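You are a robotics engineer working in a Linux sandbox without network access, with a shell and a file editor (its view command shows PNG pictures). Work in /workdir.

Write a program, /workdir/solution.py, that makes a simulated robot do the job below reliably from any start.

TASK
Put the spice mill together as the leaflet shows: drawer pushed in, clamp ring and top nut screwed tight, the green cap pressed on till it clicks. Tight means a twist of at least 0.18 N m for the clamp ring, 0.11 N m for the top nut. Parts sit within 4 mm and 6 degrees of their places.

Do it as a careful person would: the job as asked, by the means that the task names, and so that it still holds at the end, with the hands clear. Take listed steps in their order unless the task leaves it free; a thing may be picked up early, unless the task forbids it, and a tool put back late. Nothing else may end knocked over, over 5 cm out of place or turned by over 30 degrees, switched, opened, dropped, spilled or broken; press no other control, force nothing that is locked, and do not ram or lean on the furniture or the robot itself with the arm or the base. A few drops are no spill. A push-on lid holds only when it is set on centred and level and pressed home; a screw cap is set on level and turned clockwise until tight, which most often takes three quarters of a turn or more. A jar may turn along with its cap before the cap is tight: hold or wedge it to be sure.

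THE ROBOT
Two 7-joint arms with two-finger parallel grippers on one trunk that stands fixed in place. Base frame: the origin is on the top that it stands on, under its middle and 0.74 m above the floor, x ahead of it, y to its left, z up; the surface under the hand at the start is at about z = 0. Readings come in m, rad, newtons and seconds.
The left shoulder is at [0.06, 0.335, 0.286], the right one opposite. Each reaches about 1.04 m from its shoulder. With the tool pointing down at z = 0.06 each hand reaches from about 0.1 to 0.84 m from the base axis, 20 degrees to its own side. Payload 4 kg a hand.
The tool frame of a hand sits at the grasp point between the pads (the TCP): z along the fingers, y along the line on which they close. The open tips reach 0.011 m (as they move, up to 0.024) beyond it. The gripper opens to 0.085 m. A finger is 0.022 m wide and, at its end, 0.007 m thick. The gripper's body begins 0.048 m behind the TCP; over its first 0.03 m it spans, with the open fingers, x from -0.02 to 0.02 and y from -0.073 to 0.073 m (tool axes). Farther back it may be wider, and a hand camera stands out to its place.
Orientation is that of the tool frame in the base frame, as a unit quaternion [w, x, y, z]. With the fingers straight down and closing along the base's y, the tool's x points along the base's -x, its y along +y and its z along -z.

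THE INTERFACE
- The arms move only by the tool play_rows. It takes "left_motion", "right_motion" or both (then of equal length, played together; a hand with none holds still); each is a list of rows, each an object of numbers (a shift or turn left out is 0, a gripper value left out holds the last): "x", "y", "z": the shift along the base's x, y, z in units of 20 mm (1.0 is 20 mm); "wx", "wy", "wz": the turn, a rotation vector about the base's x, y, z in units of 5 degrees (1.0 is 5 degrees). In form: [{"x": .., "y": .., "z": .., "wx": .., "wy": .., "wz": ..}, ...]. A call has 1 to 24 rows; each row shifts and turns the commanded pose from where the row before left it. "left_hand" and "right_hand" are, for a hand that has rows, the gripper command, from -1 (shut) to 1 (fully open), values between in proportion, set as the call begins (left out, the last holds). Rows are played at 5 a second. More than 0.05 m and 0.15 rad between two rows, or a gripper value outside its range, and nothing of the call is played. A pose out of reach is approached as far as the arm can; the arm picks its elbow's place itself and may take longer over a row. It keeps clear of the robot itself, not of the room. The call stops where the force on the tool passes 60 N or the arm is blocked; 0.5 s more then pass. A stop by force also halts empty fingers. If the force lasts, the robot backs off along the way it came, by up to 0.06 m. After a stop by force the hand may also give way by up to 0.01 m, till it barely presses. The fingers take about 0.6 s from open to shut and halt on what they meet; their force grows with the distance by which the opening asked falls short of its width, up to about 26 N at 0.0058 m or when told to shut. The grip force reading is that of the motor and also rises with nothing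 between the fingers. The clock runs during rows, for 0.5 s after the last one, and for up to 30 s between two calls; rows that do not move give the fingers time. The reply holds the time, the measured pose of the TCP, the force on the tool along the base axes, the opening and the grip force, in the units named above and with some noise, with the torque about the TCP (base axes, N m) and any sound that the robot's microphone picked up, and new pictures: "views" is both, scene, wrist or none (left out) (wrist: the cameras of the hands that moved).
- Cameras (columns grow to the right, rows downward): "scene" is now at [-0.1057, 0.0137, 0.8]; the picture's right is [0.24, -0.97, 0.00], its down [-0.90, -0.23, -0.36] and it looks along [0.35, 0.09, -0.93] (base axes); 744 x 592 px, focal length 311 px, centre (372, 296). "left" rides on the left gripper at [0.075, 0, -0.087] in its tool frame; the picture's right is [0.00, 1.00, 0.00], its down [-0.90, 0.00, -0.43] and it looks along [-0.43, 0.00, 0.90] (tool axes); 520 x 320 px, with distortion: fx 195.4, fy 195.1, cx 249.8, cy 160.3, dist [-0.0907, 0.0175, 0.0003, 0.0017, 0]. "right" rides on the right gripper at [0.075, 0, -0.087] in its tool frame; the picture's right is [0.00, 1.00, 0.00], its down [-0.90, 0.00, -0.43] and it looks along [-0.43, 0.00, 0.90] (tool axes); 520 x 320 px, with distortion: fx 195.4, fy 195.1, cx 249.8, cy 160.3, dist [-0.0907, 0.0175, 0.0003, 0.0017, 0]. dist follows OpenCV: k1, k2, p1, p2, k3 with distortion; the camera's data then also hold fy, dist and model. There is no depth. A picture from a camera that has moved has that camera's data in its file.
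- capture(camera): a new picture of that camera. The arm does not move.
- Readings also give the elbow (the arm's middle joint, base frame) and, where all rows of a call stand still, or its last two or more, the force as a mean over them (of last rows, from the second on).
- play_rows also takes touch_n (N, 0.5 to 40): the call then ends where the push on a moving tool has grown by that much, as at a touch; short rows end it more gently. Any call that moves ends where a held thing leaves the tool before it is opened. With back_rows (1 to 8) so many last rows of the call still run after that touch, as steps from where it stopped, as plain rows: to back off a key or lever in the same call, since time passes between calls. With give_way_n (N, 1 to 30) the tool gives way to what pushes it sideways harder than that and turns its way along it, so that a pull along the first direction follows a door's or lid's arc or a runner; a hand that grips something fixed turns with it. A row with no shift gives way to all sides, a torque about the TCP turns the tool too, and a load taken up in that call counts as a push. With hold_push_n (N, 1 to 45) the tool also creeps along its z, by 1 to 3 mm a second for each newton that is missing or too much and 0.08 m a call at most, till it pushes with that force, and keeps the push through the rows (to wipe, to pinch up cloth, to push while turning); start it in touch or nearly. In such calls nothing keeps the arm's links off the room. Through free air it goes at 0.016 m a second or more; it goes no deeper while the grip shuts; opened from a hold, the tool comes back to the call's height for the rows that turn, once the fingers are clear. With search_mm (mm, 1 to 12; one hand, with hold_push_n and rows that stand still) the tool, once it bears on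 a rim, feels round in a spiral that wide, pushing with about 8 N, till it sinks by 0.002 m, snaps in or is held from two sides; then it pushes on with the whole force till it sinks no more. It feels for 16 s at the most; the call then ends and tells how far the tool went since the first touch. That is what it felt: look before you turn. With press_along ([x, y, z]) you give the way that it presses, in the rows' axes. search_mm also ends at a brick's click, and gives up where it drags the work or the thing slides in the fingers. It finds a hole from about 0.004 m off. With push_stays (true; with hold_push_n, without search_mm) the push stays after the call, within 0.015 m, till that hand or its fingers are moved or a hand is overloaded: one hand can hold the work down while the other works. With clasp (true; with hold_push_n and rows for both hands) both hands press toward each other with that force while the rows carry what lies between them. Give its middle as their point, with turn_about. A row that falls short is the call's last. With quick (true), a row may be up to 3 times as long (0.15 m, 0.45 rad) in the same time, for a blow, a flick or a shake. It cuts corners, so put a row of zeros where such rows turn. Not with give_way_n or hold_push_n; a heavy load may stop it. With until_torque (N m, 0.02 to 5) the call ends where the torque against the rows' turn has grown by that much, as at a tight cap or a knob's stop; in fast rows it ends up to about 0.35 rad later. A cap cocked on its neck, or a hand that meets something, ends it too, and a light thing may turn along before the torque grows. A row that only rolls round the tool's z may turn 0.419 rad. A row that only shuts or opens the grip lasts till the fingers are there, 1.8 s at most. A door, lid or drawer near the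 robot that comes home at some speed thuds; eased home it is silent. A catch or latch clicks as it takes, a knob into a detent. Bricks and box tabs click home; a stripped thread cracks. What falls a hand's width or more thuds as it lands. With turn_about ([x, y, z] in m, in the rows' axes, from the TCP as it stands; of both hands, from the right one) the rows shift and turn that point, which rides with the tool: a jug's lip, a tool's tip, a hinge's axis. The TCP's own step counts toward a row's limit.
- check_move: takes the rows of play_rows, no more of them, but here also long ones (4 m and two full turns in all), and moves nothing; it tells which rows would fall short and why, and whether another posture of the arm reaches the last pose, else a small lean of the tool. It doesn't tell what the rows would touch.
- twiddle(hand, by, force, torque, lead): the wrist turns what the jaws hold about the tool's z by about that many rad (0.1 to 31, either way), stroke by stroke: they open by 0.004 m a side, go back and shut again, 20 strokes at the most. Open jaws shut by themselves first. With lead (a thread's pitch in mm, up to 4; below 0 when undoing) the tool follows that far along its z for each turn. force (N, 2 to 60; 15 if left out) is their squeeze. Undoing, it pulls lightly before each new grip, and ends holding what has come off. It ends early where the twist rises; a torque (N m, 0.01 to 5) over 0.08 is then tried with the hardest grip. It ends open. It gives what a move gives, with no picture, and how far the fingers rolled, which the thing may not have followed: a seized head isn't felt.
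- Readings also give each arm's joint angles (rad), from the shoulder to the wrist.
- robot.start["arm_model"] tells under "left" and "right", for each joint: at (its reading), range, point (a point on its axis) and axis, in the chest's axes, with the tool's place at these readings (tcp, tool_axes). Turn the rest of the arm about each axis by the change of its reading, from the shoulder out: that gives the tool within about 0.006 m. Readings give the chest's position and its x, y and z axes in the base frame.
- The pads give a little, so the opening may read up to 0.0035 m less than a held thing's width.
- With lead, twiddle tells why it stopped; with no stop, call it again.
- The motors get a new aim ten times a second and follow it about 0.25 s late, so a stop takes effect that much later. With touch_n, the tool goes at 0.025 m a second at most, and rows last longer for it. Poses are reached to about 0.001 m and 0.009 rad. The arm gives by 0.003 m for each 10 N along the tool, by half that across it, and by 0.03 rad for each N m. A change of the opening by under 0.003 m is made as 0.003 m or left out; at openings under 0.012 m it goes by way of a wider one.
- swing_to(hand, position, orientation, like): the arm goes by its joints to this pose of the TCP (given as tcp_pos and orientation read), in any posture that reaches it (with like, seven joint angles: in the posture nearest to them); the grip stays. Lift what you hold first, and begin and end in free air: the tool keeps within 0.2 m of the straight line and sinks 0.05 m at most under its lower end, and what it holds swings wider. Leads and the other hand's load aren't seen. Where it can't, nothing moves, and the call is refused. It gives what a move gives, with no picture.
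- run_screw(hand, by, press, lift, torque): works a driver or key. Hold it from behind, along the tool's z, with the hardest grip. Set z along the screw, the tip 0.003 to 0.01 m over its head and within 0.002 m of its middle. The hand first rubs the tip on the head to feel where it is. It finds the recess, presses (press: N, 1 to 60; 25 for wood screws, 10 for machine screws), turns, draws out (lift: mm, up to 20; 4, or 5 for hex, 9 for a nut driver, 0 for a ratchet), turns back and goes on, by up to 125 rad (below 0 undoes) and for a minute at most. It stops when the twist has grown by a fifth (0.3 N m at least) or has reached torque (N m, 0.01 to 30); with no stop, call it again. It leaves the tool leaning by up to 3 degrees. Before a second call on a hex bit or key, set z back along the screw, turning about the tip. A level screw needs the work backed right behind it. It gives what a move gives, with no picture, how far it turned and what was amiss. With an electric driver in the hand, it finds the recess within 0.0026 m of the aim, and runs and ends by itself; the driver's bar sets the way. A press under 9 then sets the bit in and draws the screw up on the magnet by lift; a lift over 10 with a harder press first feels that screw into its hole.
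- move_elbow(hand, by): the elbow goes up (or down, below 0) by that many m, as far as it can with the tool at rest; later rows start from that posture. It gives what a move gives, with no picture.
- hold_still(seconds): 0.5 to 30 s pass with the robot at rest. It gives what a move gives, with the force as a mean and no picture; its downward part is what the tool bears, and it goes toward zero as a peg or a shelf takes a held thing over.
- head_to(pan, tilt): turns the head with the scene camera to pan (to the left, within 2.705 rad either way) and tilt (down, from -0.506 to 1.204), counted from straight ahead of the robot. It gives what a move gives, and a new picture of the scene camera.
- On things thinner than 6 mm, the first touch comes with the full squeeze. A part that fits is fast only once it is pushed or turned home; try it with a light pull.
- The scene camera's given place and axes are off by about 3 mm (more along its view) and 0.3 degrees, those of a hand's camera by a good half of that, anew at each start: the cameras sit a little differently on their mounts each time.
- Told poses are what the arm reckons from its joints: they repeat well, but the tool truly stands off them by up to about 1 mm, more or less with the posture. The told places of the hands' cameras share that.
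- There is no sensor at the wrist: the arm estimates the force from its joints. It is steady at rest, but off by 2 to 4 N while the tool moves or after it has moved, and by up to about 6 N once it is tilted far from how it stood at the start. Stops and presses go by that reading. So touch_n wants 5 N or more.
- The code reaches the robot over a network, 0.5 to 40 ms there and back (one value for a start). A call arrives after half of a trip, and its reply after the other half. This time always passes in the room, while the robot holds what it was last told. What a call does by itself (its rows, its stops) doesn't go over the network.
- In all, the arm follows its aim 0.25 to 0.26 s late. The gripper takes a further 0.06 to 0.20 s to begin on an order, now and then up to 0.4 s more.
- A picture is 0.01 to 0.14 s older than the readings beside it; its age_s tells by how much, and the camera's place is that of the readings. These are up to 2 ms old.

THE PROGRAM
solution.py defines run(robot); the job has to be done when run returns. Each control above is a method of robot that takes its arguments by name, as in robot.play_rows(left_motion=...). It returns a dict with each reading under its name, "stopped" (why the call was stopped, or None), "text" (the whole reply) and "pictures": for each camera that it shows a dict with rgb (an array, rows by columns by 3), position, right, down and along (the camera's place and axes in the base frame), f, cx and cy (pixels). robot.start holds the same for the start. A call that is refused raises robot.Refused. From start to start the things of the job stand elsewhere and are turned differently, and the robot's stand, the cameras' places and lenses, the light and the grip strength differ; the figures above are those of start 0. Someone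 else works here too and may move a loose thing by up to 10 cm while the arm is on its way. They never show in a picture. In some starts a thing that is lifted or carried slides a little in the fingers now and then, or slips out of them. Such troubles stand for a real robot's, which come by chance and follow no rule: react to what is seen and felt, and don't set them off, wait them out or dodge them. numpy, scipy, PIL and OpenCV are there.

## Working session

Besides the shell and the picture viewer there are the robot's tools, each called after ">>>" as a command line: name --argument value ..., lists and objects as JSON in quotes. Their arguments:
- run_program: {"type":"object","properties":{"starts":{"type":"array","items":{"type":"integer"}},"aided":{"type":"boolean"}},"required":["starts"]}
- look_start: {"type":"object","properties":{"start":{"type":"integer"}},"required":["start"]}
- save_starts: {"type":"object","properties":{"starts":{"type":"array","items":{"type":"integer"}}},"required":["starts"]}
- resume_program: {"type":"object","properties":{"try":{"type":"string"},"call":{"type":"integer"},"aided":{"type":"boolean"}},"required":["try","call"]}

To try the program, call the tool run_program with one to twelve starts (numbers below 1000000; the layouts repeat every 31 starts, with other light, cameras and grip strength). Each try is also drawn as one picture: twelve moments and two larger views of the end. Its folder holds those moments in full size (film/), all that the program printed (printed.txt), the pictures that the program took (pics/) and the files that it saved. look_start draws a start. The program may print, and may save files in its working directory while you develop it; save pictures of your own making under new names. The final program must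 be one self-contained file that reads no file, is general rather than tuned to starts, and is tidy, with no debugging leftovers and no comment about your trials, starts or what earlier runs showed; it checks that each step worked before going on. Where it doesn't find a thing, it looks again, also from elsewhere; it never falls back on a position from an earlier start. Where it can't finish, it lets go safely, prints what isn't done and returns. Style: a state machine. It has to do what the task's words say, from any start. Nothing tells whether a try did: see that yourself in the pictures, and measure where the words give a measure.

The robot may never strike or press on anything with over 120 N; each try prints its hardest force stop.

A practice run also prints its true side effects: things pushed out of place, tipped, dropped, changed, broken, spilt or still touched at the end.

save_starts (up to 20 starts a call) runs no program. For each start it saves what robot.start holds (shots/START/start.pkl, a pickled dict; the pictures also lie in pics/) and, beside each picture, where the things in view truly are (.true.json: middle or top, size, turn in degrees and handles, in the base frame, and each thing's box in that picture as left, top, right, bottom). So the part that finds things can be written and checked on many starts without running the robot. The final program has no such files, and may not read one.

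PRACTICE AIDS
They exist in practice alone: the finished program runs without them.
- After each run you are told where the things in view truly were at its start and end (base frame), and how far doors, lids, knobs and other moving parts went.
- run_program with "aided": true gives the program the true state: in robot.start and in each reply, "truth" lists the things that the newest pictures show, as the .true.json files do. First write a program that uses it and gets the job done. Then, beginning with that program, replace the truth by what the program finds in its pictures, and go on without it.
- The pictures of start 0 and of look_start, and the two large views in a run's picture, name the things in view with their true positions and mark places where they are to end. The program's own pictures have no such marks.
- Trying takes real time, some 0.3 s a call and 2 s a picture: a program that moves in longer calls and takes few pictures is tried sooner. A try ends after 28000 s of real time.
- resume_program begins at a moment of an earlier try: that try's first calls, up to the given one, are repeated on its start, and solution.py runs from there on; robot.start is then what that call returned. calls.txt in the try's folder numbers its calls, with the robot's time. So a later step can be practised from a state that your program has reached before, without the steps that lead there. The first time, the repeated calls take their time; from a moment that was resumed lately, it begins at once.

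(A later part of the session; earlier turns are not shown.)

```bash
cd /workdir && cat src/f_plan.py
```

```text
# ----------------------------------------------------------------------------
# What stands where, and planning grasps and ways between it
# ----------------------------------------------------------------------------

POST = Shape(Lathe([(0, 0), (62, 0), (62, 420), (0, 420)]))
POST_CORE = Shape(Lathe([(0, 0), (48, 0), (48, 300), (0, 300)]))
MILL_ROOM = Shape(Lathe([(0, -20), (105, -20), (105, 60), (0, 60)]))
DRAWER_ROOM = Shape(Block((-62, 62), (-205, -60), (-20, 60)))
CRUISE, SPARE = 0.075, 0.014
DRAWER_OUT, DRAWER_LEFT = 0.112, 0.03
PITCHES = range(-165, 181, 15)


class Mishap(Exception):
    """A step did not go as it should."""


class World:
    """The board, the leaflet and the parts, as last seen."""

    def __init__(self, rig):
        self.rig = rig
        self.parts = {part.name: part for part in mill_parts()}
        self.box = self.parts['box']
        self.in_holder = self.parts['spindle']
        self.holder = None
        self.board = Pose()
        self.clutter = None
        self.reserved = []
        self.fixtures = {'post': (POST, Pose())}
        for hand in rig.hands:
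            self.fixtures[hand.name + ' arm'] = (POST, Pose(level(hand.shoulder)))

    def fitted(self):
        return [part for part in self.parts.values() if part.fitted]

    def note(self, part, pose, before=None):
        """Records where a loose part lies; of poses that look alike, the upright one or that nearest to `before`."""
        if part is self.box and before:
            pose = pose @ Pose(R=about(EZ, 90 * round(wrap(before.yaw - pose.yaw) / 90)))
        if part.reversible and pose.tilt > 90:
            pose = pose.turned(about(pose.R[:, 0], 180), pose(part.shape.middle))
        part.pose = pose
        if part is self.in_holder:
            self.holder = Pose(pose.p)
            self.fixtures['holder'] = (HOLDER, self.holder)

    def move_mill(self, pose):
        """Records a new pose of the box, with all that is on it."""
        change = pose @ self.box.pose.inv
        for part in self.fitted():
            part.pose = change @ part.pose
        self.box.pose = pose

    def turn_crank(self, degrees):
        """Records a turn of the crank, with the knob and the cap on it."""
        hub = self.parts['crank'].pose.p
        for part in self.fitted():
            if part.name == 'crank' or part.seat[0]:
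                part.pose = part.pose.turned(about(EZ, degrees), hub)

    def crank_bearing(self):
        """Which way the crank's pin lies from the mill's axis."""
        return bearing(self.parts['crank'].pose(PIN) - self.seat(self.parts['crank']).p)

    def mill_top(self):
        return max([BOARD_TOP] + [part.pose(part.shape.points)[:, 2].max() for part in self.fitted()])

    def seat(self, part):
        """A part's place on the mill; over the lid it goes by the lid's bore or the crank's pin as they were seen."""
        seat = self.box.pose @ Pose(np.array(part.seat) * MM)
        lid, crank = self.parts['lid'], self.parts['crank']
        if part.seat[0] and crank.fitted:
            seat.p[:2] = crank.pose(PIN)[:2]
        elif part.seat[2] > lid.seat[2] and lid.fitted:
            seat.p[:2] = lid.pose.p[:2]
        return seat

    def inside_board(self, points):
        """How far these points lie inside the board's outline."""
        return (BOARD.high[:2] - np.abs(self.board.inv(points)[..., :2])).min(-1)

    def outward(self, point):
        """The way out over the board's nearest edge."""
        local = self.board.inv(point)[:2]
        axis = np.argmin(BOARD.high[:2] - np.abs(local))
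        return self.board.R[:, axis] * np.sign(local[axis])

    def ground(self, points, margin=0.0):
        return np.where(self.inside_board(points) > -margin, BOARD_TOP, 0.0)

    def standing(self, without=()):
        held = [hand.load.part for hand in self.rig.hands if hand.load]
        return [(part.shape, part.pose) for part in self.parts.values()
                if part.pose and part not in without and part not in held]

    def obstacles(self, hand=None, without=()):
        things = self.standing(without) + list(self.fixtures.values()) + [(self.clutter, Pose())] * bool(self.clutter)
        if hand:
            other = self.rig.other(hand)
            things.append((gripper(other.opening), other.pose))
        return things

    def silhouettes(self, without=None):
        """The points of each known thing that cannot be the one looked for."""
        fixtures = [thing for name, thing in self.fixtures.items() if name != 'holder' or without is not self.in_holder]
        return [pose((POST_CORE if shape is POST else shape).points) for shape, pose in self.standing([without]) + fixtures]

    def room(self, shape, pose, things, most=0.02):
        """The gap between a shape and the nearest of these things, as far as it is under `most`."""
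        return min([most] + [gap_between(shape, pose, *thing, most) for thing in things])

    def headroom(self, shape, pose):
        points = pose(shape.points)
        return float((points[:, 2] - self.ground(points, 2 * MM)).min())

    def way_room(self, hand, way, opening, alone=False):
        """The least gap round a hand and its load on a way; `alone` leaves the other hand out."""
        things = self.obstacles(None if alone else hand)
        bodies = [(gripper(opening), Pose())] + ([(hand.load.part.shape, hand.load.hold)] if hand.load else [])
        return min(min(self.room(shape, tool @ hold, things), self.headroom(shape, tool @ hold))
                   for tool in way for shape, hold in bodies)

    def route(self, hand, goal, opening):
        """The lowest way to the goal that keeps clear of everything, or None."""
        start = hand.aim
        bodies = [(gripper(opening), Pose())] + ([(hand.load.part.shape, hand.load.hold)] if hand.load else [])
        at_ends = self.way_room(hand, [start, goal], opening)
        wanted = min(0.015, 0.7 * at_ends, at_ends - MM)
        floor = max(start.p[2], goal.p[2]) if length(goal.p - start.p) < 0.1 else max(
            tool.p[2] + CRUISE - (tool @ hold)(shape.points)[:, 2].min()
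            for tool in (start, goal) for shape, hold in bodies)
        ways = []
        for height in [min(floor, start.p[2], goal.p[2])] * (length(goal.p - start.p) < 0.1) + [
                floor + 0.04 * k for k in range(10)]:
            up, over = (tool.shifted(EZ * max(0.0, height - tool.p[2])) for tool in (start, goal))
            way = hand.across(up, over)
            if up.p[2] > start.p[2] + MM:
                way = hand.straight(start, up) + [up] + way
            if over.p[2] > goal.p[2] + MM:
                way = way + [over] + hand.straight(over, goal)
            halves = [Pose((a.p + b.p) / 2, b.R) for a, b in zip([start] + way, way)]
            if self.way_room(hand, way + halves, opening) >= wanted:
                ways.append((max(hand.strain(tool, roll=False) for tool in way), len(ways), way))
                if ways[-1][0] < 1:
                    break
        return min(ways)[2] if ways else None

    def free_spots(self, part, count):
        """Flat places within easy reach of both hands where there is most room around a part."""
        spots = np.array([self.board([x, y, 0]) for x in np.arange(-0.26, 0.13, 0.02)
                          for y in np.arange(-0.4, 0.41, 0.02)])
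        spots[:, 2] = self.ground(spots)
        spread = np.linalg.norm(level(part.shape.points - part.shape.middle), axis=1).max()
        spots = spots[np.abs(self.inside_board(spots)) > spread + 0.01]
        room = np.full(len(spots), 0.07 + spread)
        for shape, pose in self.obstacles(without=[part]) + self.reserved:
            outline = pose(shape.points[::3])[:, :2]
            room = np.minimum(room, np.linalg.norm(spots[:, None, :2] - outline, axis=2).min(1))
            room[shape.distance(pose.inv(spots + 5 * MM * EZ)) < 0] = 0
        awkward = np.array([sum(max(0, hand.strain(Pose(spot + 0.02 * EZ, frame(-EZ, EX)), roll=False) - 0.5)
                                for hand in self.rig.hands) for spot in spots])
        spots, room, awkward = (values[room > spread + 6 * MM] for values in (spots, room, awkward))
        merit = room - 0.02 * np.minimum(awkward, 3) + 2 * spots[:, 2] - 0.03 * np.linalg.norm(spots - part.middle, axis=1)
        chosen = []
        for spot in spots[np.argsort(-merit)]:
            if len(chosen) < count and all(length(spot - other) > 0.05 for other in chosen):
                chosen.append(spot)
        return chosen


@dataclass(eq=False)
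class Grasp:
    """A way to hold a part: `hold` is the part's pose in the tool's frame."""
    part: Part
    handle: Handle
    hand: Hand
    hold: Pose
    pitch: float
    opening: float = WIDEST

    @property
    def width(self):
        return self.handle.width * MM

    @property
    def held(self):
        """Whether the fingers stand as far apart as the handle is wide."""
        return max(1.5 * MM, self.width - 4 * MM) < self.hand.opening < self.width + 2.5 * MM

    def tool(self, pose):
        """The tool's pose when the part has this one."""
        return pose @ self.hold.inv

    def shifted(self, shift):
        return replace(self, hold=self.hold.shifted(shift))


def tool_axes(part, handle, pitches):
    """Orientations of the tool, in the part's frame, that close across a handle."""
    first = bearing(part.pose.R.T @ np.cross(EZ, part.pose.z)) if part.pose.tilt > 3 else 0
    for side in first + np.arange(0, 360, 15) if handle.wall is None else (handle.wall, handle.wall + 180):
        closing = heading(side)
        for pitch in pitches:
            z = about(closing, pitch) @ -EZ
            R = np.column_stack([np.cross(closing, z), closing, z])
            if abs((part.pose.R @ closing)[2]) < 0.45 and angle(part.pose.R @ z, -EZ) < 68:
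                yield R, pitch


def plain_hold(handle, R):
    """The part's pose in a tool so turned whose fingertips are at the handle's lower end."""
    return Pose(handle.point(handle.low) - R[:, 2] * tip_reach(handle.width * MM), R).inv


def other_holds(handle, R, pitch):
    """Shifts from the plain hold that leave enough of the handle between the pads, and how weak each is."""
    if pitch == 0:
        return np.outer([0, 1.5 * MM, 3 * MM], EZ), np.zeros(3)
    line = np.outer(np.linspace(-1, handle.high - handle.low, 12), R[2]) * MM
    shifts = grid(1, 10, 0, 8) - 4 * MM * EZ - line.mean(0)
    inside = (line + shifts[:, None]) / MM
    cover = np.clip(np.minimum(11 - np.abs(inside[..., 0]), -inside[..., 2]), 0, 3.5).mean(1)
    weakness = 0.4 * (3.5 - cover) + 0.01 * np.linalg.norm(inside.mean(1) + 6 * EZ, axis=1)
    order = [k for k in np.argsort(weakness) if cover[k] > 1.2]
    return shifts[order], weakness[order]


class Planner:
    """Chooses the hand and the grasp for taking a part from where it is to one of several poses."""

    APPROACH = 0.045

    def __init__(self, world):
        self.world = world

    def ease(self, hand, tool):
        """The cost of reaching for this pose; infinite where the arm cannot."""
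        strain = max(hand.strain(tool), hand.strain(tool.shifted(-self.APPROACH * tool.z)))
        return strain + length(level(tool.p - hand.shoulder)) if strain < 1 else np.inf

    def pads_clear(self, grasp, shifts, pose):
        """For each of these shifts of a part in the fingers, whether the pads stay off the ground."""
        tip, half = tip_reach(grasp.width), grasp.width / 2
        corners = list(itertools.product((-0.011, 0.011), (-half - 0.01, -half, half, half + 0.01), (tip, tip - 0.03)))
        corners = grasp.tool(pose)(corners - shifts[:, None])
        return (corners[..., 2] - self.world.ground(corners, 2 * MM)).min(1) > 0.6 * MM

    def room(self, grasp, pose):
        """The least gap round the open hand on its way in to a part with this pose."""
        world, tool, shape = self.world, grasp.tool(pose), gripper(grasp.opening)
        if world.headroom(shape, tool) < 0 or gap_between(shape, tool, grasp.part.shape, pose, MM) < 0:
            return -1.0
        things = world.obstacles(without=[grasp.part])
        return min(world.room(shape, tool.shifted(-back * tool.z), things) for back in (0, 0.02, self.APPROACH))

    def options(self, part, handles, pitches):
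        """Grasps within reach, the easiest first."""
        found = []
        for handle, hand in itertools.product(handles, self.world.rig.hands):
            for R, pitch in tool_axes(part, handle, pitches):
                grasp = Grasp(part, handle, hand, plain_hold(handle, R), pitch)
                tool = grasp.tool(part.pose)
                found.append((self.ease(hand, tool) + angle(tool.z, -EZ) / 60 + 0.2 * hand.resting, grasp))
        return sorted(found, key=by_cost)

    def choose(self, part, handles, pitches, goals=None):
        """The best grasp and where it takes the part; `goals(grasp)` lists the poses that would do, with their costs."""
        best = (np.inf, None, None)
        for cost, plain in self.options(part, handles, pitches):
            if cost >= best[0]:
                break
            shifts, weakness = other_holds(plain.handle, plain.hold.R.T, plain.pitch)
            clear = self.pads_clear(plain, shifts, part.pose)
            shifts, weakness = shifts[clear], weakness[clear]
            if not clear.any():
                continue

            @functools.lru_cache(maxsize=None)
            def take(k):
                grasp = plain.shifted(shifts[k])
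                return cost + weakness[k] + self.crowding(grasp, part.pose), grasp

            least, firmest = take(0)
            if goals is None:
                best = min(best, (least, firmest, None), key=by_cost)
            elif least < best[0]:
                ends = [(extra + self.ease(plain.hand, firmest.tool(goal)), goal) for extra, goal in goals(firmest)]
                for extra, goal in sorted(ends, key=by_cost):
                    clear = least + extra < best[0] and self.pads_clear(plain, shifts, goal)
                    total, grasp = take(np.argmax(clear)) if np.any(clear) else (np.inf, None)
                    if total + extra < best[0]:
                        best = min(best, (total + extra + self.tightness(self.room(grasp, goal)), grasp, goal), key=by_cost)
        return best[1:]

    def crowding(self, grasp, pose):
        """Sets how wide the hand opens for a grasp, and gives the cost of the things around it."""
        costs = []
        for spare, cost in ((SPARE, 0), (SPARE / 2, 0.4)):
            grasp.opening = min(WIDEST, grasp.width + spare)
            costs.append((cost + self.tightness(self.room(grasp, pose)), grasp.opening))
            if costs[-1][0] < 0.4:
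                break
        cost, grasp.opening = min(costs)
        return cost

    @staticmethod
    def tightness(room):
        return np.inf if room < 1.5 * MM else 2 * max(0.0, 1 - room / 0.012) ** 2

    def easiest(self, grasp, goals):
        """Of these poses with their costs, the best one for setting down what is held."""
        shape, things = gripper(grasp.opening), self.world.obstacles()
        best = (np.inf, None)
        for cost, goal in sorted(((cost + self.ease(grasp.hand, grasp.tool(goal)), goal) for cost, goal in goals), key=by_cost):
            if cost < best[0]:
                tool = grasp.tool(goal)
                room = min(self.world.room(shape, tool, things, 0.008), self.world.headroom(shape, tool) + 0.008)
                best = min(best, (cost + (0.008 - room) / MM, goal), key=by_cost)
        return best[1]

    def stagings(self, part):
        """For any grasp, poses of a part on free spots: upright, so nearly that it rights itself, or else on its side."""
        shape, box = part.shape, self.world.box
        if part.name == 'spindle':
            return lambda grasp: [(0, Pose(self.world.holder.p, about(EZ, yaw))) for yaw in range(0, 360, 30)]
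        spots = self.world.free_spots(part, 5)
        tipping = bearing([shape.middle[2], shape.points[shape.points[:, 2] < MM, 0].max()]) * part.round
        stances = [(tilt / 25, tilt) for tilt in (0, 15, 30) if tilt <= max(0, tipping - 20)]
        stances += [(5, 90)] * (part.pose.tilt > 60) + [(5.5, 105)] * (part.pose.tilt > 120)

        def goals(grasp):
            found = []
            for cost, tilt in stances if grasp.pitch else stances[:1]:
                R = about(grasp.hold.R[1], -tilt * np.sign(grasp.pitch))
                lean = angle(R @ grasp.hold.R[2], -EZ)
                foot = level(R @ shape.middle) + EZ * (shape.points @ R[2]).min()
                for (rank, spot), yaw in itertools.product(enumerate(spots), range(0, 360, 30) if lean < 68 else ()):
                    askew = abs(wrap(yaw - box.pose.yaw)) / 90 if part.name == 'drawer' else 0
                    found.append((cost + lean / 60 + 0.1 * rank + askew, Pose(spot, about(EZ, yaw)) @ Pose(-foot, R)))
            return found

        return goals

    def site(self):
        """Where to build the mill, and the parts that have to be cleared from there."""
        world, box = self.world, self.world.box
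        drawer = world.parts['drawer']
        sites = [(0.6, Pose(world.board([x, y, BOARD_TOP]), about(EZ, yaw)))
                 for x in np.arange(-0.07, 0.071, 0.02) for y in np.arange(-0.34, 0.341, 0.02)
                 for yaw in range(0, 360, 15) if abs(world.board([x, y, 0])[1]) < 0.16]
        if box.pose.tilt < 1 and world.inside_board(box.pose(BOX.solids[0].corners)).min() > -0.01:
            sites.append((0, box.pose))
        loose = [part for part in world.parts.values() if part is not box and part.pose]
        outlines = [(part, part.pose(part.shape.points[::4])) for part in loose]
        outlines += [(None, pose(shape.points[::4])) for shape, pose in world.obstacles(without=world.parts.values())]
        outlines = [(part, points[points[:, 2] < 0.15]) for part, points in outlines]
        ranked = []
        for cost, site in sites:
            cost += 3 * length(level(site.p) - [0.32, 0, 0]) + length(site.p - box.pose.p)
            blockers = []
            for part, points in outlines:
                local = level(site.inv(points))
                gap = np.hypot(local[:, 0], local[:, 1]).min() - MILL_ROOM.high[0]
                if part is not drawer:
                    gap = min(gap, DRAWER_ROOM.distance(local).min())
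                cost += 0.3 * np.clip(1 - gap / 0.04, 0, 1)
                if gap < 0:
                    cost += np.inf if part is None else 1
                    blockers.append(part)
            ranked.append((cost, len(ranked), site, blockers))
        for cost, _, site, blockers in sorted(ranked):
            if np.isfinite(cost) and self.workable(site):
                return site, blockers
        raise Mishap('there is no place to build the mill')

    def workable(self, site):
        """Whether both hands can work over a box standing here, and the left or right one at its drawer."""
        hands, drawer = self.world.rig.hands, self.world.parts['drawer']
        if any(hand.strain(Pose(site(height * EZ), frame(-EZ, EX)), roll=False) > 0.4
               for hand in hands for height in (0.08, 0.3)):
            return False
        front = drawer.handles[0].point(10) + np.array(drawer.seat) * MM
        hand = min(hands, key=lambda hand: length(hand.shoulder - drawer.middle))
        tools = [[site @ Pose(front - out * EY, frame(-EZ, side * EX)) for out in (DRAWER_OUT, 0)] for side in (1, -1)]
        return all(hand.strain(tool, roll=False) < 0.6 for tool in tools[0]) and all(
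            self.world.room(gripper(0.02), pair[0], self.world.fixtures.values()) > 0.015 for pair in tools)

    def spin(self, grasp):
        """The turn of a round part on its seat that leaves the hand at ease, its camera toward the mill's axis."""
        seat = self.world.seat(grasp.part)
        inward = level(self.world.box.pose.p - seat.p)

        def cost(R):
            tool = grasp.tool(Pose(seat.p, R))
            facing = angle(tool.R[:, 0], inward) / 90 if grasp.part.seat[0] else 0
            return grasp.hand.strain(tool) + abs(grasp.hand.roll(tool)) / 150 + facing

        return min((about(EZ, a) for a in range(0, 360, 15)), key=cost)

    def drawer_push(self, out):
        """The hand and the pose in which its shut fingers stand before the drawer's knob, that far out."""
        tools = [self.world.box.pose @ Pose([0, -0.094 - out, 0.022 + tip_reach(0)], frame(-EZ, side * EX))
                 for side in (1, -1)]
        return min(itertools.product(self.world.rig.hands, tools), key=lambda option: self.ease(*option))

    def crank_way(self, degrees):
        """The hand and the poses in which its fingers, either side of the knob, lead the crank round so far."""
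        world, knob = self.world, self.world.parts['knob']
        crank, handle = world.parts['crank'], knob.handles[0]
        hub = world.seat(crank).p
        height = world.seat(knob).p[2] - hub[2] + handle.low * MM + tip_reach(handle.width * MM)
        yaws = world.crank_bearing() + np.linspace(0, degrees, int(abs(degrees) / 5) + 2)
        ways = [[Pose(hub, about(EZ, yaw)) @ Pose(PIN + height * EZ, frame(-EZ, side * EX)) for yaw in yaws]
                for side in (1, -1)]
        cost, hand, way = min(((max(self.ease(hand, tool) for tool in way), hand, way)
                               for hand in world.rig.hands for way in ways), key=by_cost)
        return (hand, way) if np.isfinite(cost) or abs(degrees) < 20 else self.crank_way(degrees / 2)

    def crank_stops(self):
        """Poses, with their costs, in which shut fingers stand in the crank's way."""
        crank = self.world.parts['crank']
        axis = self.world.seat(crank).p + 7 * MM * EZ
        for ahead in range(35, 326, 15):
            side = crank.pose.yaw - ahead
            for cost, R in slanting(side + 180):
                yield cost + ahead / 1000, Pose(axis + PIN[0] * heading(side) - (tip_reach(0) - 10 * MM) * R[:, 2], R)

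    def box_stops(self):
        """Poses, with their costs, in which shut fingers stand by a corner of the box, where it would swing out."""
        tips = np.array(list(itertools.product((-0.011, 0.011), (-0.007, 0.007), [tip_reach(0)])))
        for quarter in range(4):
            side = self.world.box.pose @ Pose(R=about(EZ, 90 * quarter))
            for cost, R in slanting(bearing(side.R[:, 1])):
                ahead = tips @ R.T @ side.R[:, 1]
                yield cost, Pose(side([0.044, -0.062, 0.058]) - R @ tips[ahead > ahead.max() - MM].mean(0), R)

    def over(self, hand, part):
        """The tool's pose with the fingers round a part on its seat."""
        handle = part.handles[0]
        p = self.world.seat(part)(handle.point(handle.low)) + tip_reach(handle.width * MM) * EZ
        return Pose(p, hand.unrolled(p, -EZ))

    def stop(self, hand, part):
        """Where a hand can keep the mill from turning along while the other one screws this part down, or None."""
        world, shape = self.world, gripper(0)
        stops = self.crank_stops() if world.parts['crank'].fitted else self.box_stops()
        things = world.obstacles(without=[world.box, world.parts['drawer']])
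        mill = [(BOX, world.box.pose), (DRAWER, world.parts['drawer'].pose)]
        other = world.rig.other(hand)
        turning = self.over(other, part)
        things.append((rolling_gripper(part.handles[0].width * MM + SPARE), turning))
        best = (np.inf, None)
        for cost, tool in sorted(((cost + self.ease(hand, tool), tool) for cost, tool in stops), key=by_cost):
            if cost < best[0] and hand.side * (tool.p - WRIST_TO_TCP * tool.z - turning.p)[1] > 0.03 and (
                    np.linalg.norm(hand.links(tool)[:, None] - other.links(turning), axis=2).min() > 0.15):
                way = [tool, tool.shifted(-self.APPROACH * tool.z)]
                room = min(min(world.room(shape, pose, things, 0.012), world.headroom(shape, pose)) for pose in way)
                if room > 5 * MM and world.room(shape, tool, mill, MM) > 0:
                    best = min(best, (cost + self.tightness(room), tool), key=by_cost)
        return best[1]


def slanting(course):
    """Orientations of the tool, with their costs, that point about this way (degrees) and somewhat down."""
    for slope, skew, roll in itertools.product(range(10, 56, 9), (0, 25, -25, 50, -50), range(-135, 181, 45)):
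        z = heading(course + skew) * np.cos(np.radians(slope)) - EZ * np.sin(np.radians(slope))
        yield abs(skew) / 100 + abs(roll) / 300, frame(z, EZ) @ about(EZ, roll)
```

```bash
cd /workdir && cat src/e_arm.py; cp -r src bak/07; grep -h SHOT runs/034_*/log.txt | head -80; ls runs | tail -30
```

```text
# ----------------------------------------------------------------------------
# The arms
# ----------------------------------------------------------------------------

UPPER_ARM, FOREARM, WRIST_TO_TCP = 0.421, 0.314, 0.3095
WIDEST = 0.085
MOUNT = Pose([0.075, 0, -0.087], frame([-0.43, 0, 0.9], EY))
OUT_OF_REACH = 'a pose was out of reach'


def tip_reach(opening):
    """How far the fingertips stand beyond the TCP at this opening."""
    return np.sqrt(0.05715 ** 2 - (opening / 2 - 0.0055) ** 2) - 0.0326


@functools.lru_cache(maxsize=None)
def gripper_shape(millimetres):
    half, tip = millimetres / 2, tip_reach(millimetres * MM) / MM
    blocks = [Block((-22, 22), (-38, 38), (-90, -56)), Block((-42, 42), (-42, 42), (-265, -92)),
              Block((42, 92), (-16, 16), (-120, -73)), Block((42, 77), (-49, 49), (-174, -126)),
              Block((-55, -22), (-20, 20), (-126, -82)), Block((-52, 52), (-52, 52), (-350, -265))]
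    for side in (1, -1):
        blocks += [Block((-11, 11), (side * half, side * (half + 7)), (tip - 37.5, tip)),
                   Block((-9, 9), (side * (half + 7), side * (half + 14)), (tip - 38, tip - 5)),
                   Block((-20, 20), (side * (half / 2 + 5), side * (half + 31)), (-50, tip - 38)),
                   Block((-20, 20), (side * 8, side * max(half + 31, 62)), (-92, -50))]
    return Shape(*blocks)


def gripper(opening):
    """The hand with its wrist and camera, in the tool's frame."""
    return gripper_shape(int(round(min(opening, WIDEST) / MM)))


def rolling_gripper(opening):
    """The room that the hand takes as it rolls about its fingers' axis."""
    drums = {(np.hypot(*np.abs(block.span[:2]).max(1)) / MM, *block.span[2] / MM) for block in gripper(opening).solids}
    return Shape(*[Lathe([(0, low), (radius, low), (radius, high), (0, high)]) for radius, low, high in drums])


class Hand:
    """One arm: its latest readings, the pose that it was told, and what it can reach."""

    def __init__(self, name, start):
        self.name = name
        self.side = 1 if name == 'left' else -1
        self.shoulder = np.add(start['arm_model'][name]['point'][1], start['chest position'])
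        self.mount = MOUNT
        self.white = None
        self.load = None
        self.read(start)
        self.aim, self.sure = self.pose, True
        aside = level(self.shoulder) + 0.36 * heading(70 * self.side) + 0.33 * EZ
        self.rest = Pose(aside, self.unrolled(aside, -EZ) @ about(EZ, 40 * self.side))

    @property
    def resting(self):
        return length(self.aim.p - self.rest.p) < 0.02

    def read(self, reply):
        w, x, y, z = reply[self.name + '_orientation']
        self.pose = Pose(reply[self.name + '_tcp_pos'], Rotation.from_quat([x, y, z, w]).as_matrix())
        self.force = np.array(reply[self.name + '_contact_force'])
        self.moment = np.array(reply[self.name + '_moment'])
        self.opening = reply[self.name + '_opening']
        self.joints = np.array(reply[self.name + '_joint angles'])
        self.elbow = np.array(reply[self.name + '_elbow'])

    def posture(self, p, z):
        """Elbow, wrist and the elbow's axis for a tool at p pointing along z, with the elbow up."""
        wrist = p - WRIST_TO_TCP * z
        span = np.linalg.norm(wrist - self.shoulder)
        out = (wrist - self.shoulder) / span
        hinge = unit(np.cross(EZ, out))
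        run = (UPPER_ARM ** 2 - FOREARM ** 2 + span ** 2) / (2 * span)
        rise = np.sqrt(max(UPPER_ARM ** 2 - run ** 2, 0))
        return self.shoulder + run * out + rise * np.cross(out, hinge), wrist, hinge

    def links(self, pose):
        """Points along the arm, from the shoulder to the gripper's root."""
        elbow, wrist, _ = self.posture(pose.p, pose.z)
        joints = self.shoulder, elbow, wrist, pose.p - 0.2 * pose.z
        return np.vstack([np.linspace(a, b, 8) for a, b in zip(joints, joints[1:])])

    def unrolled(self, p, z):
        """The tool's orientation with the wrist in the middle of its roll."""
        elbow, wrist, hinge = self.posture(p, z)
        y = -swung(wrist - elbow, z) @ hinge
        return np.column_stack([np.cross(y, z), y, z])

    def roll(self, pose):
        return bearing(self.unrolled(pose.p, pose.z).T @ pose.R[:, 0])

    def plain_joints(self, pose):
        """About the joint angles that reach a pose with the elbow up."""
        elbow, wrist, hinge = self.posture(pose.p, pose.z)
        upper, fore = elbow - self.shoulder, wrist - elbow
        return np.radians([-self.side * bearing(wrist - self.shoulder), 90 - bearing([upper @ np.cross(hinge, EZ), upper[2]]),
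                           0, angle(upper, fore), 0, angle(fore, pose.z), self.side * self.roll(pose)])

    def strain(self, pose, roll=True):
        """How near a pose is to the arm's limits: 0 is easy, over 1 is out of reach."""
        elbow, wrist, hinge = self.posture(pose.p, pose.z)
        span = np.linalg.norm(wrist - self.shoulder)
        outward = wrist - self.shoulder
        if np.hypot(*outward[:2]) < 0.12 or abs(bearing(outward)) > 125:
            return 2.0
        by_mast = (-self.side * bearing(outward) - 72) / 22 if self.side * wrist[1] < 0.14 else 0
        return max(0.0, (0.30 - span) / 0.047, (span - 0.64) / 0.07, by_mast,
                   (angle(wrist - elbow, pose.z) - 90) / 20, (abs(self.roll(pose)) - 100) / 42 if roll else 0)

    def straight(self, start, end, stride=0.045, sweep=0.14):
        """Poses on the straight way from start to end, one for each row."""
        spin = turn_between(start.R, end.R)
        n = int(np.ceil(max(np.linalg.norm(end.p - start.p) / stride, np.linalg.norm(spin) / sweep, 1e-3)))
        return [Pose(start.p + (end.p - start.p) * k / n, turn(spin * k / n) @ start.R) for k in range(1, n + 1)]

    def across(self, start, end):
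        """Poses from start to end that go round the shoulder and keep the wrist within its roll."""
        joint = self.side * np.degrees(self.joints[6])
        first, last = self.roll(start), self.roll(end)
        if abs(first) > 145:
            first = joint + wrap(first - joint)
        lean = turn_between(np.eye(3), swung(start.z, end.z))
        ends = [level(pose.p - WRIST_TO_TCP * pose.z - self.shoulder) for pose in (start, end)]
        radii, bearings = [length(end) for end in ends], [bearing(end) for end in ends]
        chord = np.linalg.norm(np.linspace(*ends, 20), axis=1)
        circling = chord.min() < min(*radii, 0.27) - 0.01 or abs(bearings[1] - bearings[0]) > 180

        def at(s):
            z = turn(lean * s) @ start.z
            p = start.p + (end.p - start.p) * s
            if circling:
                radius = np.interp(s, (0, 1), radii) - max(0.0, np.mean(radii) - 0.3) * np.sin(np.pi * s)
                p = level(self.shoulder + WRIST_TO_TCP * z) + radius * heading(np.interp(s, (0, 1), bearings)) + p[2] * EZ
            return Pose(p, self.unrolled(p, z) @ about(EZ, first + (last - first) * s))

        count = len(self.straight(start, end))
        for _ in range(5):
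            way = [at(k / count) for k in range(1, count + 1)]
            excess = max(max(length(b.p - a.p) / 0.048, length(turn_between(a.R, b.R)) / 0.147)
                         for a, b in zip([start] + way, way))
            if excess < 1:
                break
            count = int(count * min(excess, 2.5)) + 1
        return way


class Rig:
    """The robot's two arms and its cameras."""

    def __init__(self, robot):
        self.robot = robot
        self.left, self.right = self.hands = Hand('left', robot.start), Hand('right', robot.start)
        self.reply = robot.start
        self.middle = (self.left.shoulder + self.right.shoulder) / 2
        self.snaps = 0

    def other(self, hand):
        return self.right if hand is self.left else self.left

    def take(self, reply):
        self.reply = reply
        self.snaps += 'snap' in reply['text']
        for hand in self.hands:
            hand.read(reply)
        return reply

    def play(self, ways, grips=None, **options):
        """Takes each hand through its list of poses; gives the reason if it was stopped."""
        count = max(len(way) for way in ways.values())
        for first in range(0, count, 24):
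            call = dict(options)
            for hand, way in ways.items():
                rows = []
                for k in range(first, min(first + 24, count)):
                    pose = way[min(k, len(way) - 1)]
                    step = np.concatenate([(pose.p - hand.aim.p) / 0.02,
                                           turn_between(hand.aim.R, pose.R) / np.radians(5)])
                    rows.append(dict(zip(('x', 'y', 'z', 'wx', 'wy', 'wz'), np.round(step, 6).tolist())))
                    hand.aim = pose
                call[hand.name + '_motion'] = rows
                if grips and grips.get(hand) is not None and first == 0:
                    call[hand.name + '_hand'] = float(np.clip(2 * grips[hand] / WIDEST - 1, -1, 1))
            reply = self.take(self.robot.play_rows(**call))
            stopped = reply['stopped'] or (OUT_OF_REACH if 'out of reach' in reply['text'] else None)
            yielding = 'hold_push_n' in options or 'give_way_n' in options
            for hand in ways:
                if stopped or yielding:
                    hand.aim, hand.sure = hand.pose, False
            if stopped:
                return stopped
        return None

    def move(self, hand, pose, grip=None, stride=0.045, sweep=0.14, **options):
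        return self.play({hand: hand.straight(hand.aim, pose, stride, sweep)}, {hand: grip}, **options)

    def touch(self, hand, goal, force, stride=0.005):
        """Goes straight toward the goal till the push grows by this force; gives the reason of any other stop."""
        start, way = hand.aim, unit(goal.p - hand.aim.p)
        stopped = self.move(hand, goal, stride=stride, touch_n=force)
        if stopped and 'as much as was asked' in stopped:
            hand.aim = Pose(start.p + way * (way @ (hand.pose.p - start.p)), goal.R)
            return None
        return stopped

    def swing(self, hand, pose):
        """Brings the arm to a nearby pose with its elbow up; where its joints find no way, it keeps its posture."""
        x, y, z, w = Rotation.from_matrix(pose.R).as_quat()
        try:
            reply = self.take(self.robot.swing_to(hand=hand.name, position=pose.p.tolist(), orientation=[w, x, y, z],
                                                  like=hand.plain_joints(pose).tolist()))
        except self.robot.Refused:
            return self.move(hand, pose)
        hand.aim, hand.sure = (hand.pose, False) if reply['stopped'] else (pose, True)
        return reply['stopped']

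    def twiddle(self, hand, **options):
        reply = self.take(self.robot.twiddle(hand=hand.name, **options))
        hand.aim, hand.sure = hand.pose, False
        return reply

    def grip(self, hand, opening):
        return self.play({hand: [hand.aim]}, {hand: opening})

    def look(self, hand):
        """A picture from a hand's camera, with the hand's own fingers masked."""
        picture = self.take(self.robot.play_rows(**{hand.name + '_motion': [{}]}, views='wrist'))['pictures'][hand.name]
        tool = Pose(hand.pose.p, told_camera(picture).R @ MOUNT.R.T)
        view = View(picture, tool @ hand.mount)
        view.tool, view.white = tool, hand.white
        return view.masked([tool(block.corners) for block in gripper(hand.opening).solids if block.span[2, 1] > -0.065])

    def overview(self, pan):
        """A picture from the head's camera, turned by so many degrees."""
        return View(self.take(self.robot.head_to(pan=float(np.radians(pan)), tilt=1.2))['pictures']['scene'])
SHOT top nut 29 90 [-0.0, 0.0, 1.0]
SHOT top nut 31 90 [-0.0, 0.0, 1.0]
SHOT top nut 33 90 [-0.0, 0.0, 1.0]
SHOT top nut 35 90 [-0.0, 0.0, 1.0]
SHOT knob 37 90 [-0.07, -1.0, 0.0]
SHOT knob 39 90 [-0.07, -1.0, 0.0]
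SHOT knob 41 90 [-0.07, -1.0, 0.0]
SHOT knob 43 90 [-0.07, -1.0, 0.0]
SHOT top nut 30 33 [-0.0, 0.0, 1.0]
SHOT top nut 32 33 [-0.0, 0.0, 1.0]
SHOT top nut 34 33 [-0.0, 0.0, 1.0]
SHOT top nut 36 33 [-0.0, 0.0, 1.0]
SHOT knob 38 90 [0.08, -1.0, 0.0]
SHOT knob 40 90 [0.08, -1.0, 0.0]
SHOT knob 43 90 [0.08, -1.0, 0.0]
SHOT knob 45 90 [0.08, -1.0, 0.0]
SHOT top nut 29 33 [-0.31, -0.95, 0.0]
SHOT top nut 31 33 [-0.31, -0.95, 0.0]
SHOT top nut 33 33 [-0.31, -0.95, 0.0]
SHOT top nut 35 33 [-0.31, -0.95, 0.0]
SHOT cap 37 90 [0.0, -0.0, 1.0]
SHOT cap 40 90 [0.0, -0.0, 1.0]
SHOT cap 42 90 [0.0, -0.0, 1.0]
SHOT cap 44 90 [0.0, -0.0, 1.0]
SHOT clamp ring 56 90 [0.26, 0.97, 0.0]
SHOT clamp ring 58 90 [0.26, 0.97, 0.0]
SHOT clamp ring 60 90 [0.26, 0.97, 0.0]
SHOT clamp ring 62 90 [0.26, 0.97, 0.0]
SHOT burr ring 29 29 [-0.61, 0.06, 0.79]
SHOT burr ring 31 29 [-0.61, 0.06, 0.79]
SHOT burr ring 33 29 [-0.61, 0.06, 0.79]
SHOT burr ring 35 29 [-0.61, 0.06, 0.79]
SHOT cap 38 134 [-0.0, 0.0, 1.0]
SHOT cap 40 134 [-0.0, 0.0, 1.0]
SHOT cap 42 134 [-0.0, 0.0, 1.0]
SHOT cap 44 134 [-0.0, 0.0, 1.0]
SHOT top nut 58 90 [-0.0, -1.0, 0.0]
SHOT top nut 60 90 [-0.0, -1.0, 0.0]
SHOT top nut 62 90 [-0.0, -1.0, 0.0]
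SHOT top nut 64 90 [-0.0, -1.0, 0.0]
SHOT top nut 76 180 [-0.0, -0.26, -0.97]
SHOT top nut 78 180 [-0.0, -0.26, -0.97]
SHOT top nut 81 180 [-0.0, -0.26, -0.97]
SHOT top nut 83 180 [-0.0, -0.26, -0.97]
019_start10
020_start10
021_start10
022_start10
023_start10
024_start10
025_start10
026_start10
027_start10
028_start31
028_start33
028_start35
028_start36
028_start40
028_start43
028_start44
028_start45
029_start2
029_start8
030_start41
030_start5
031_start10
032_start11
032_start3
033_start62
033_start70
034_start64
034_start67
034_start74
034_start75
```

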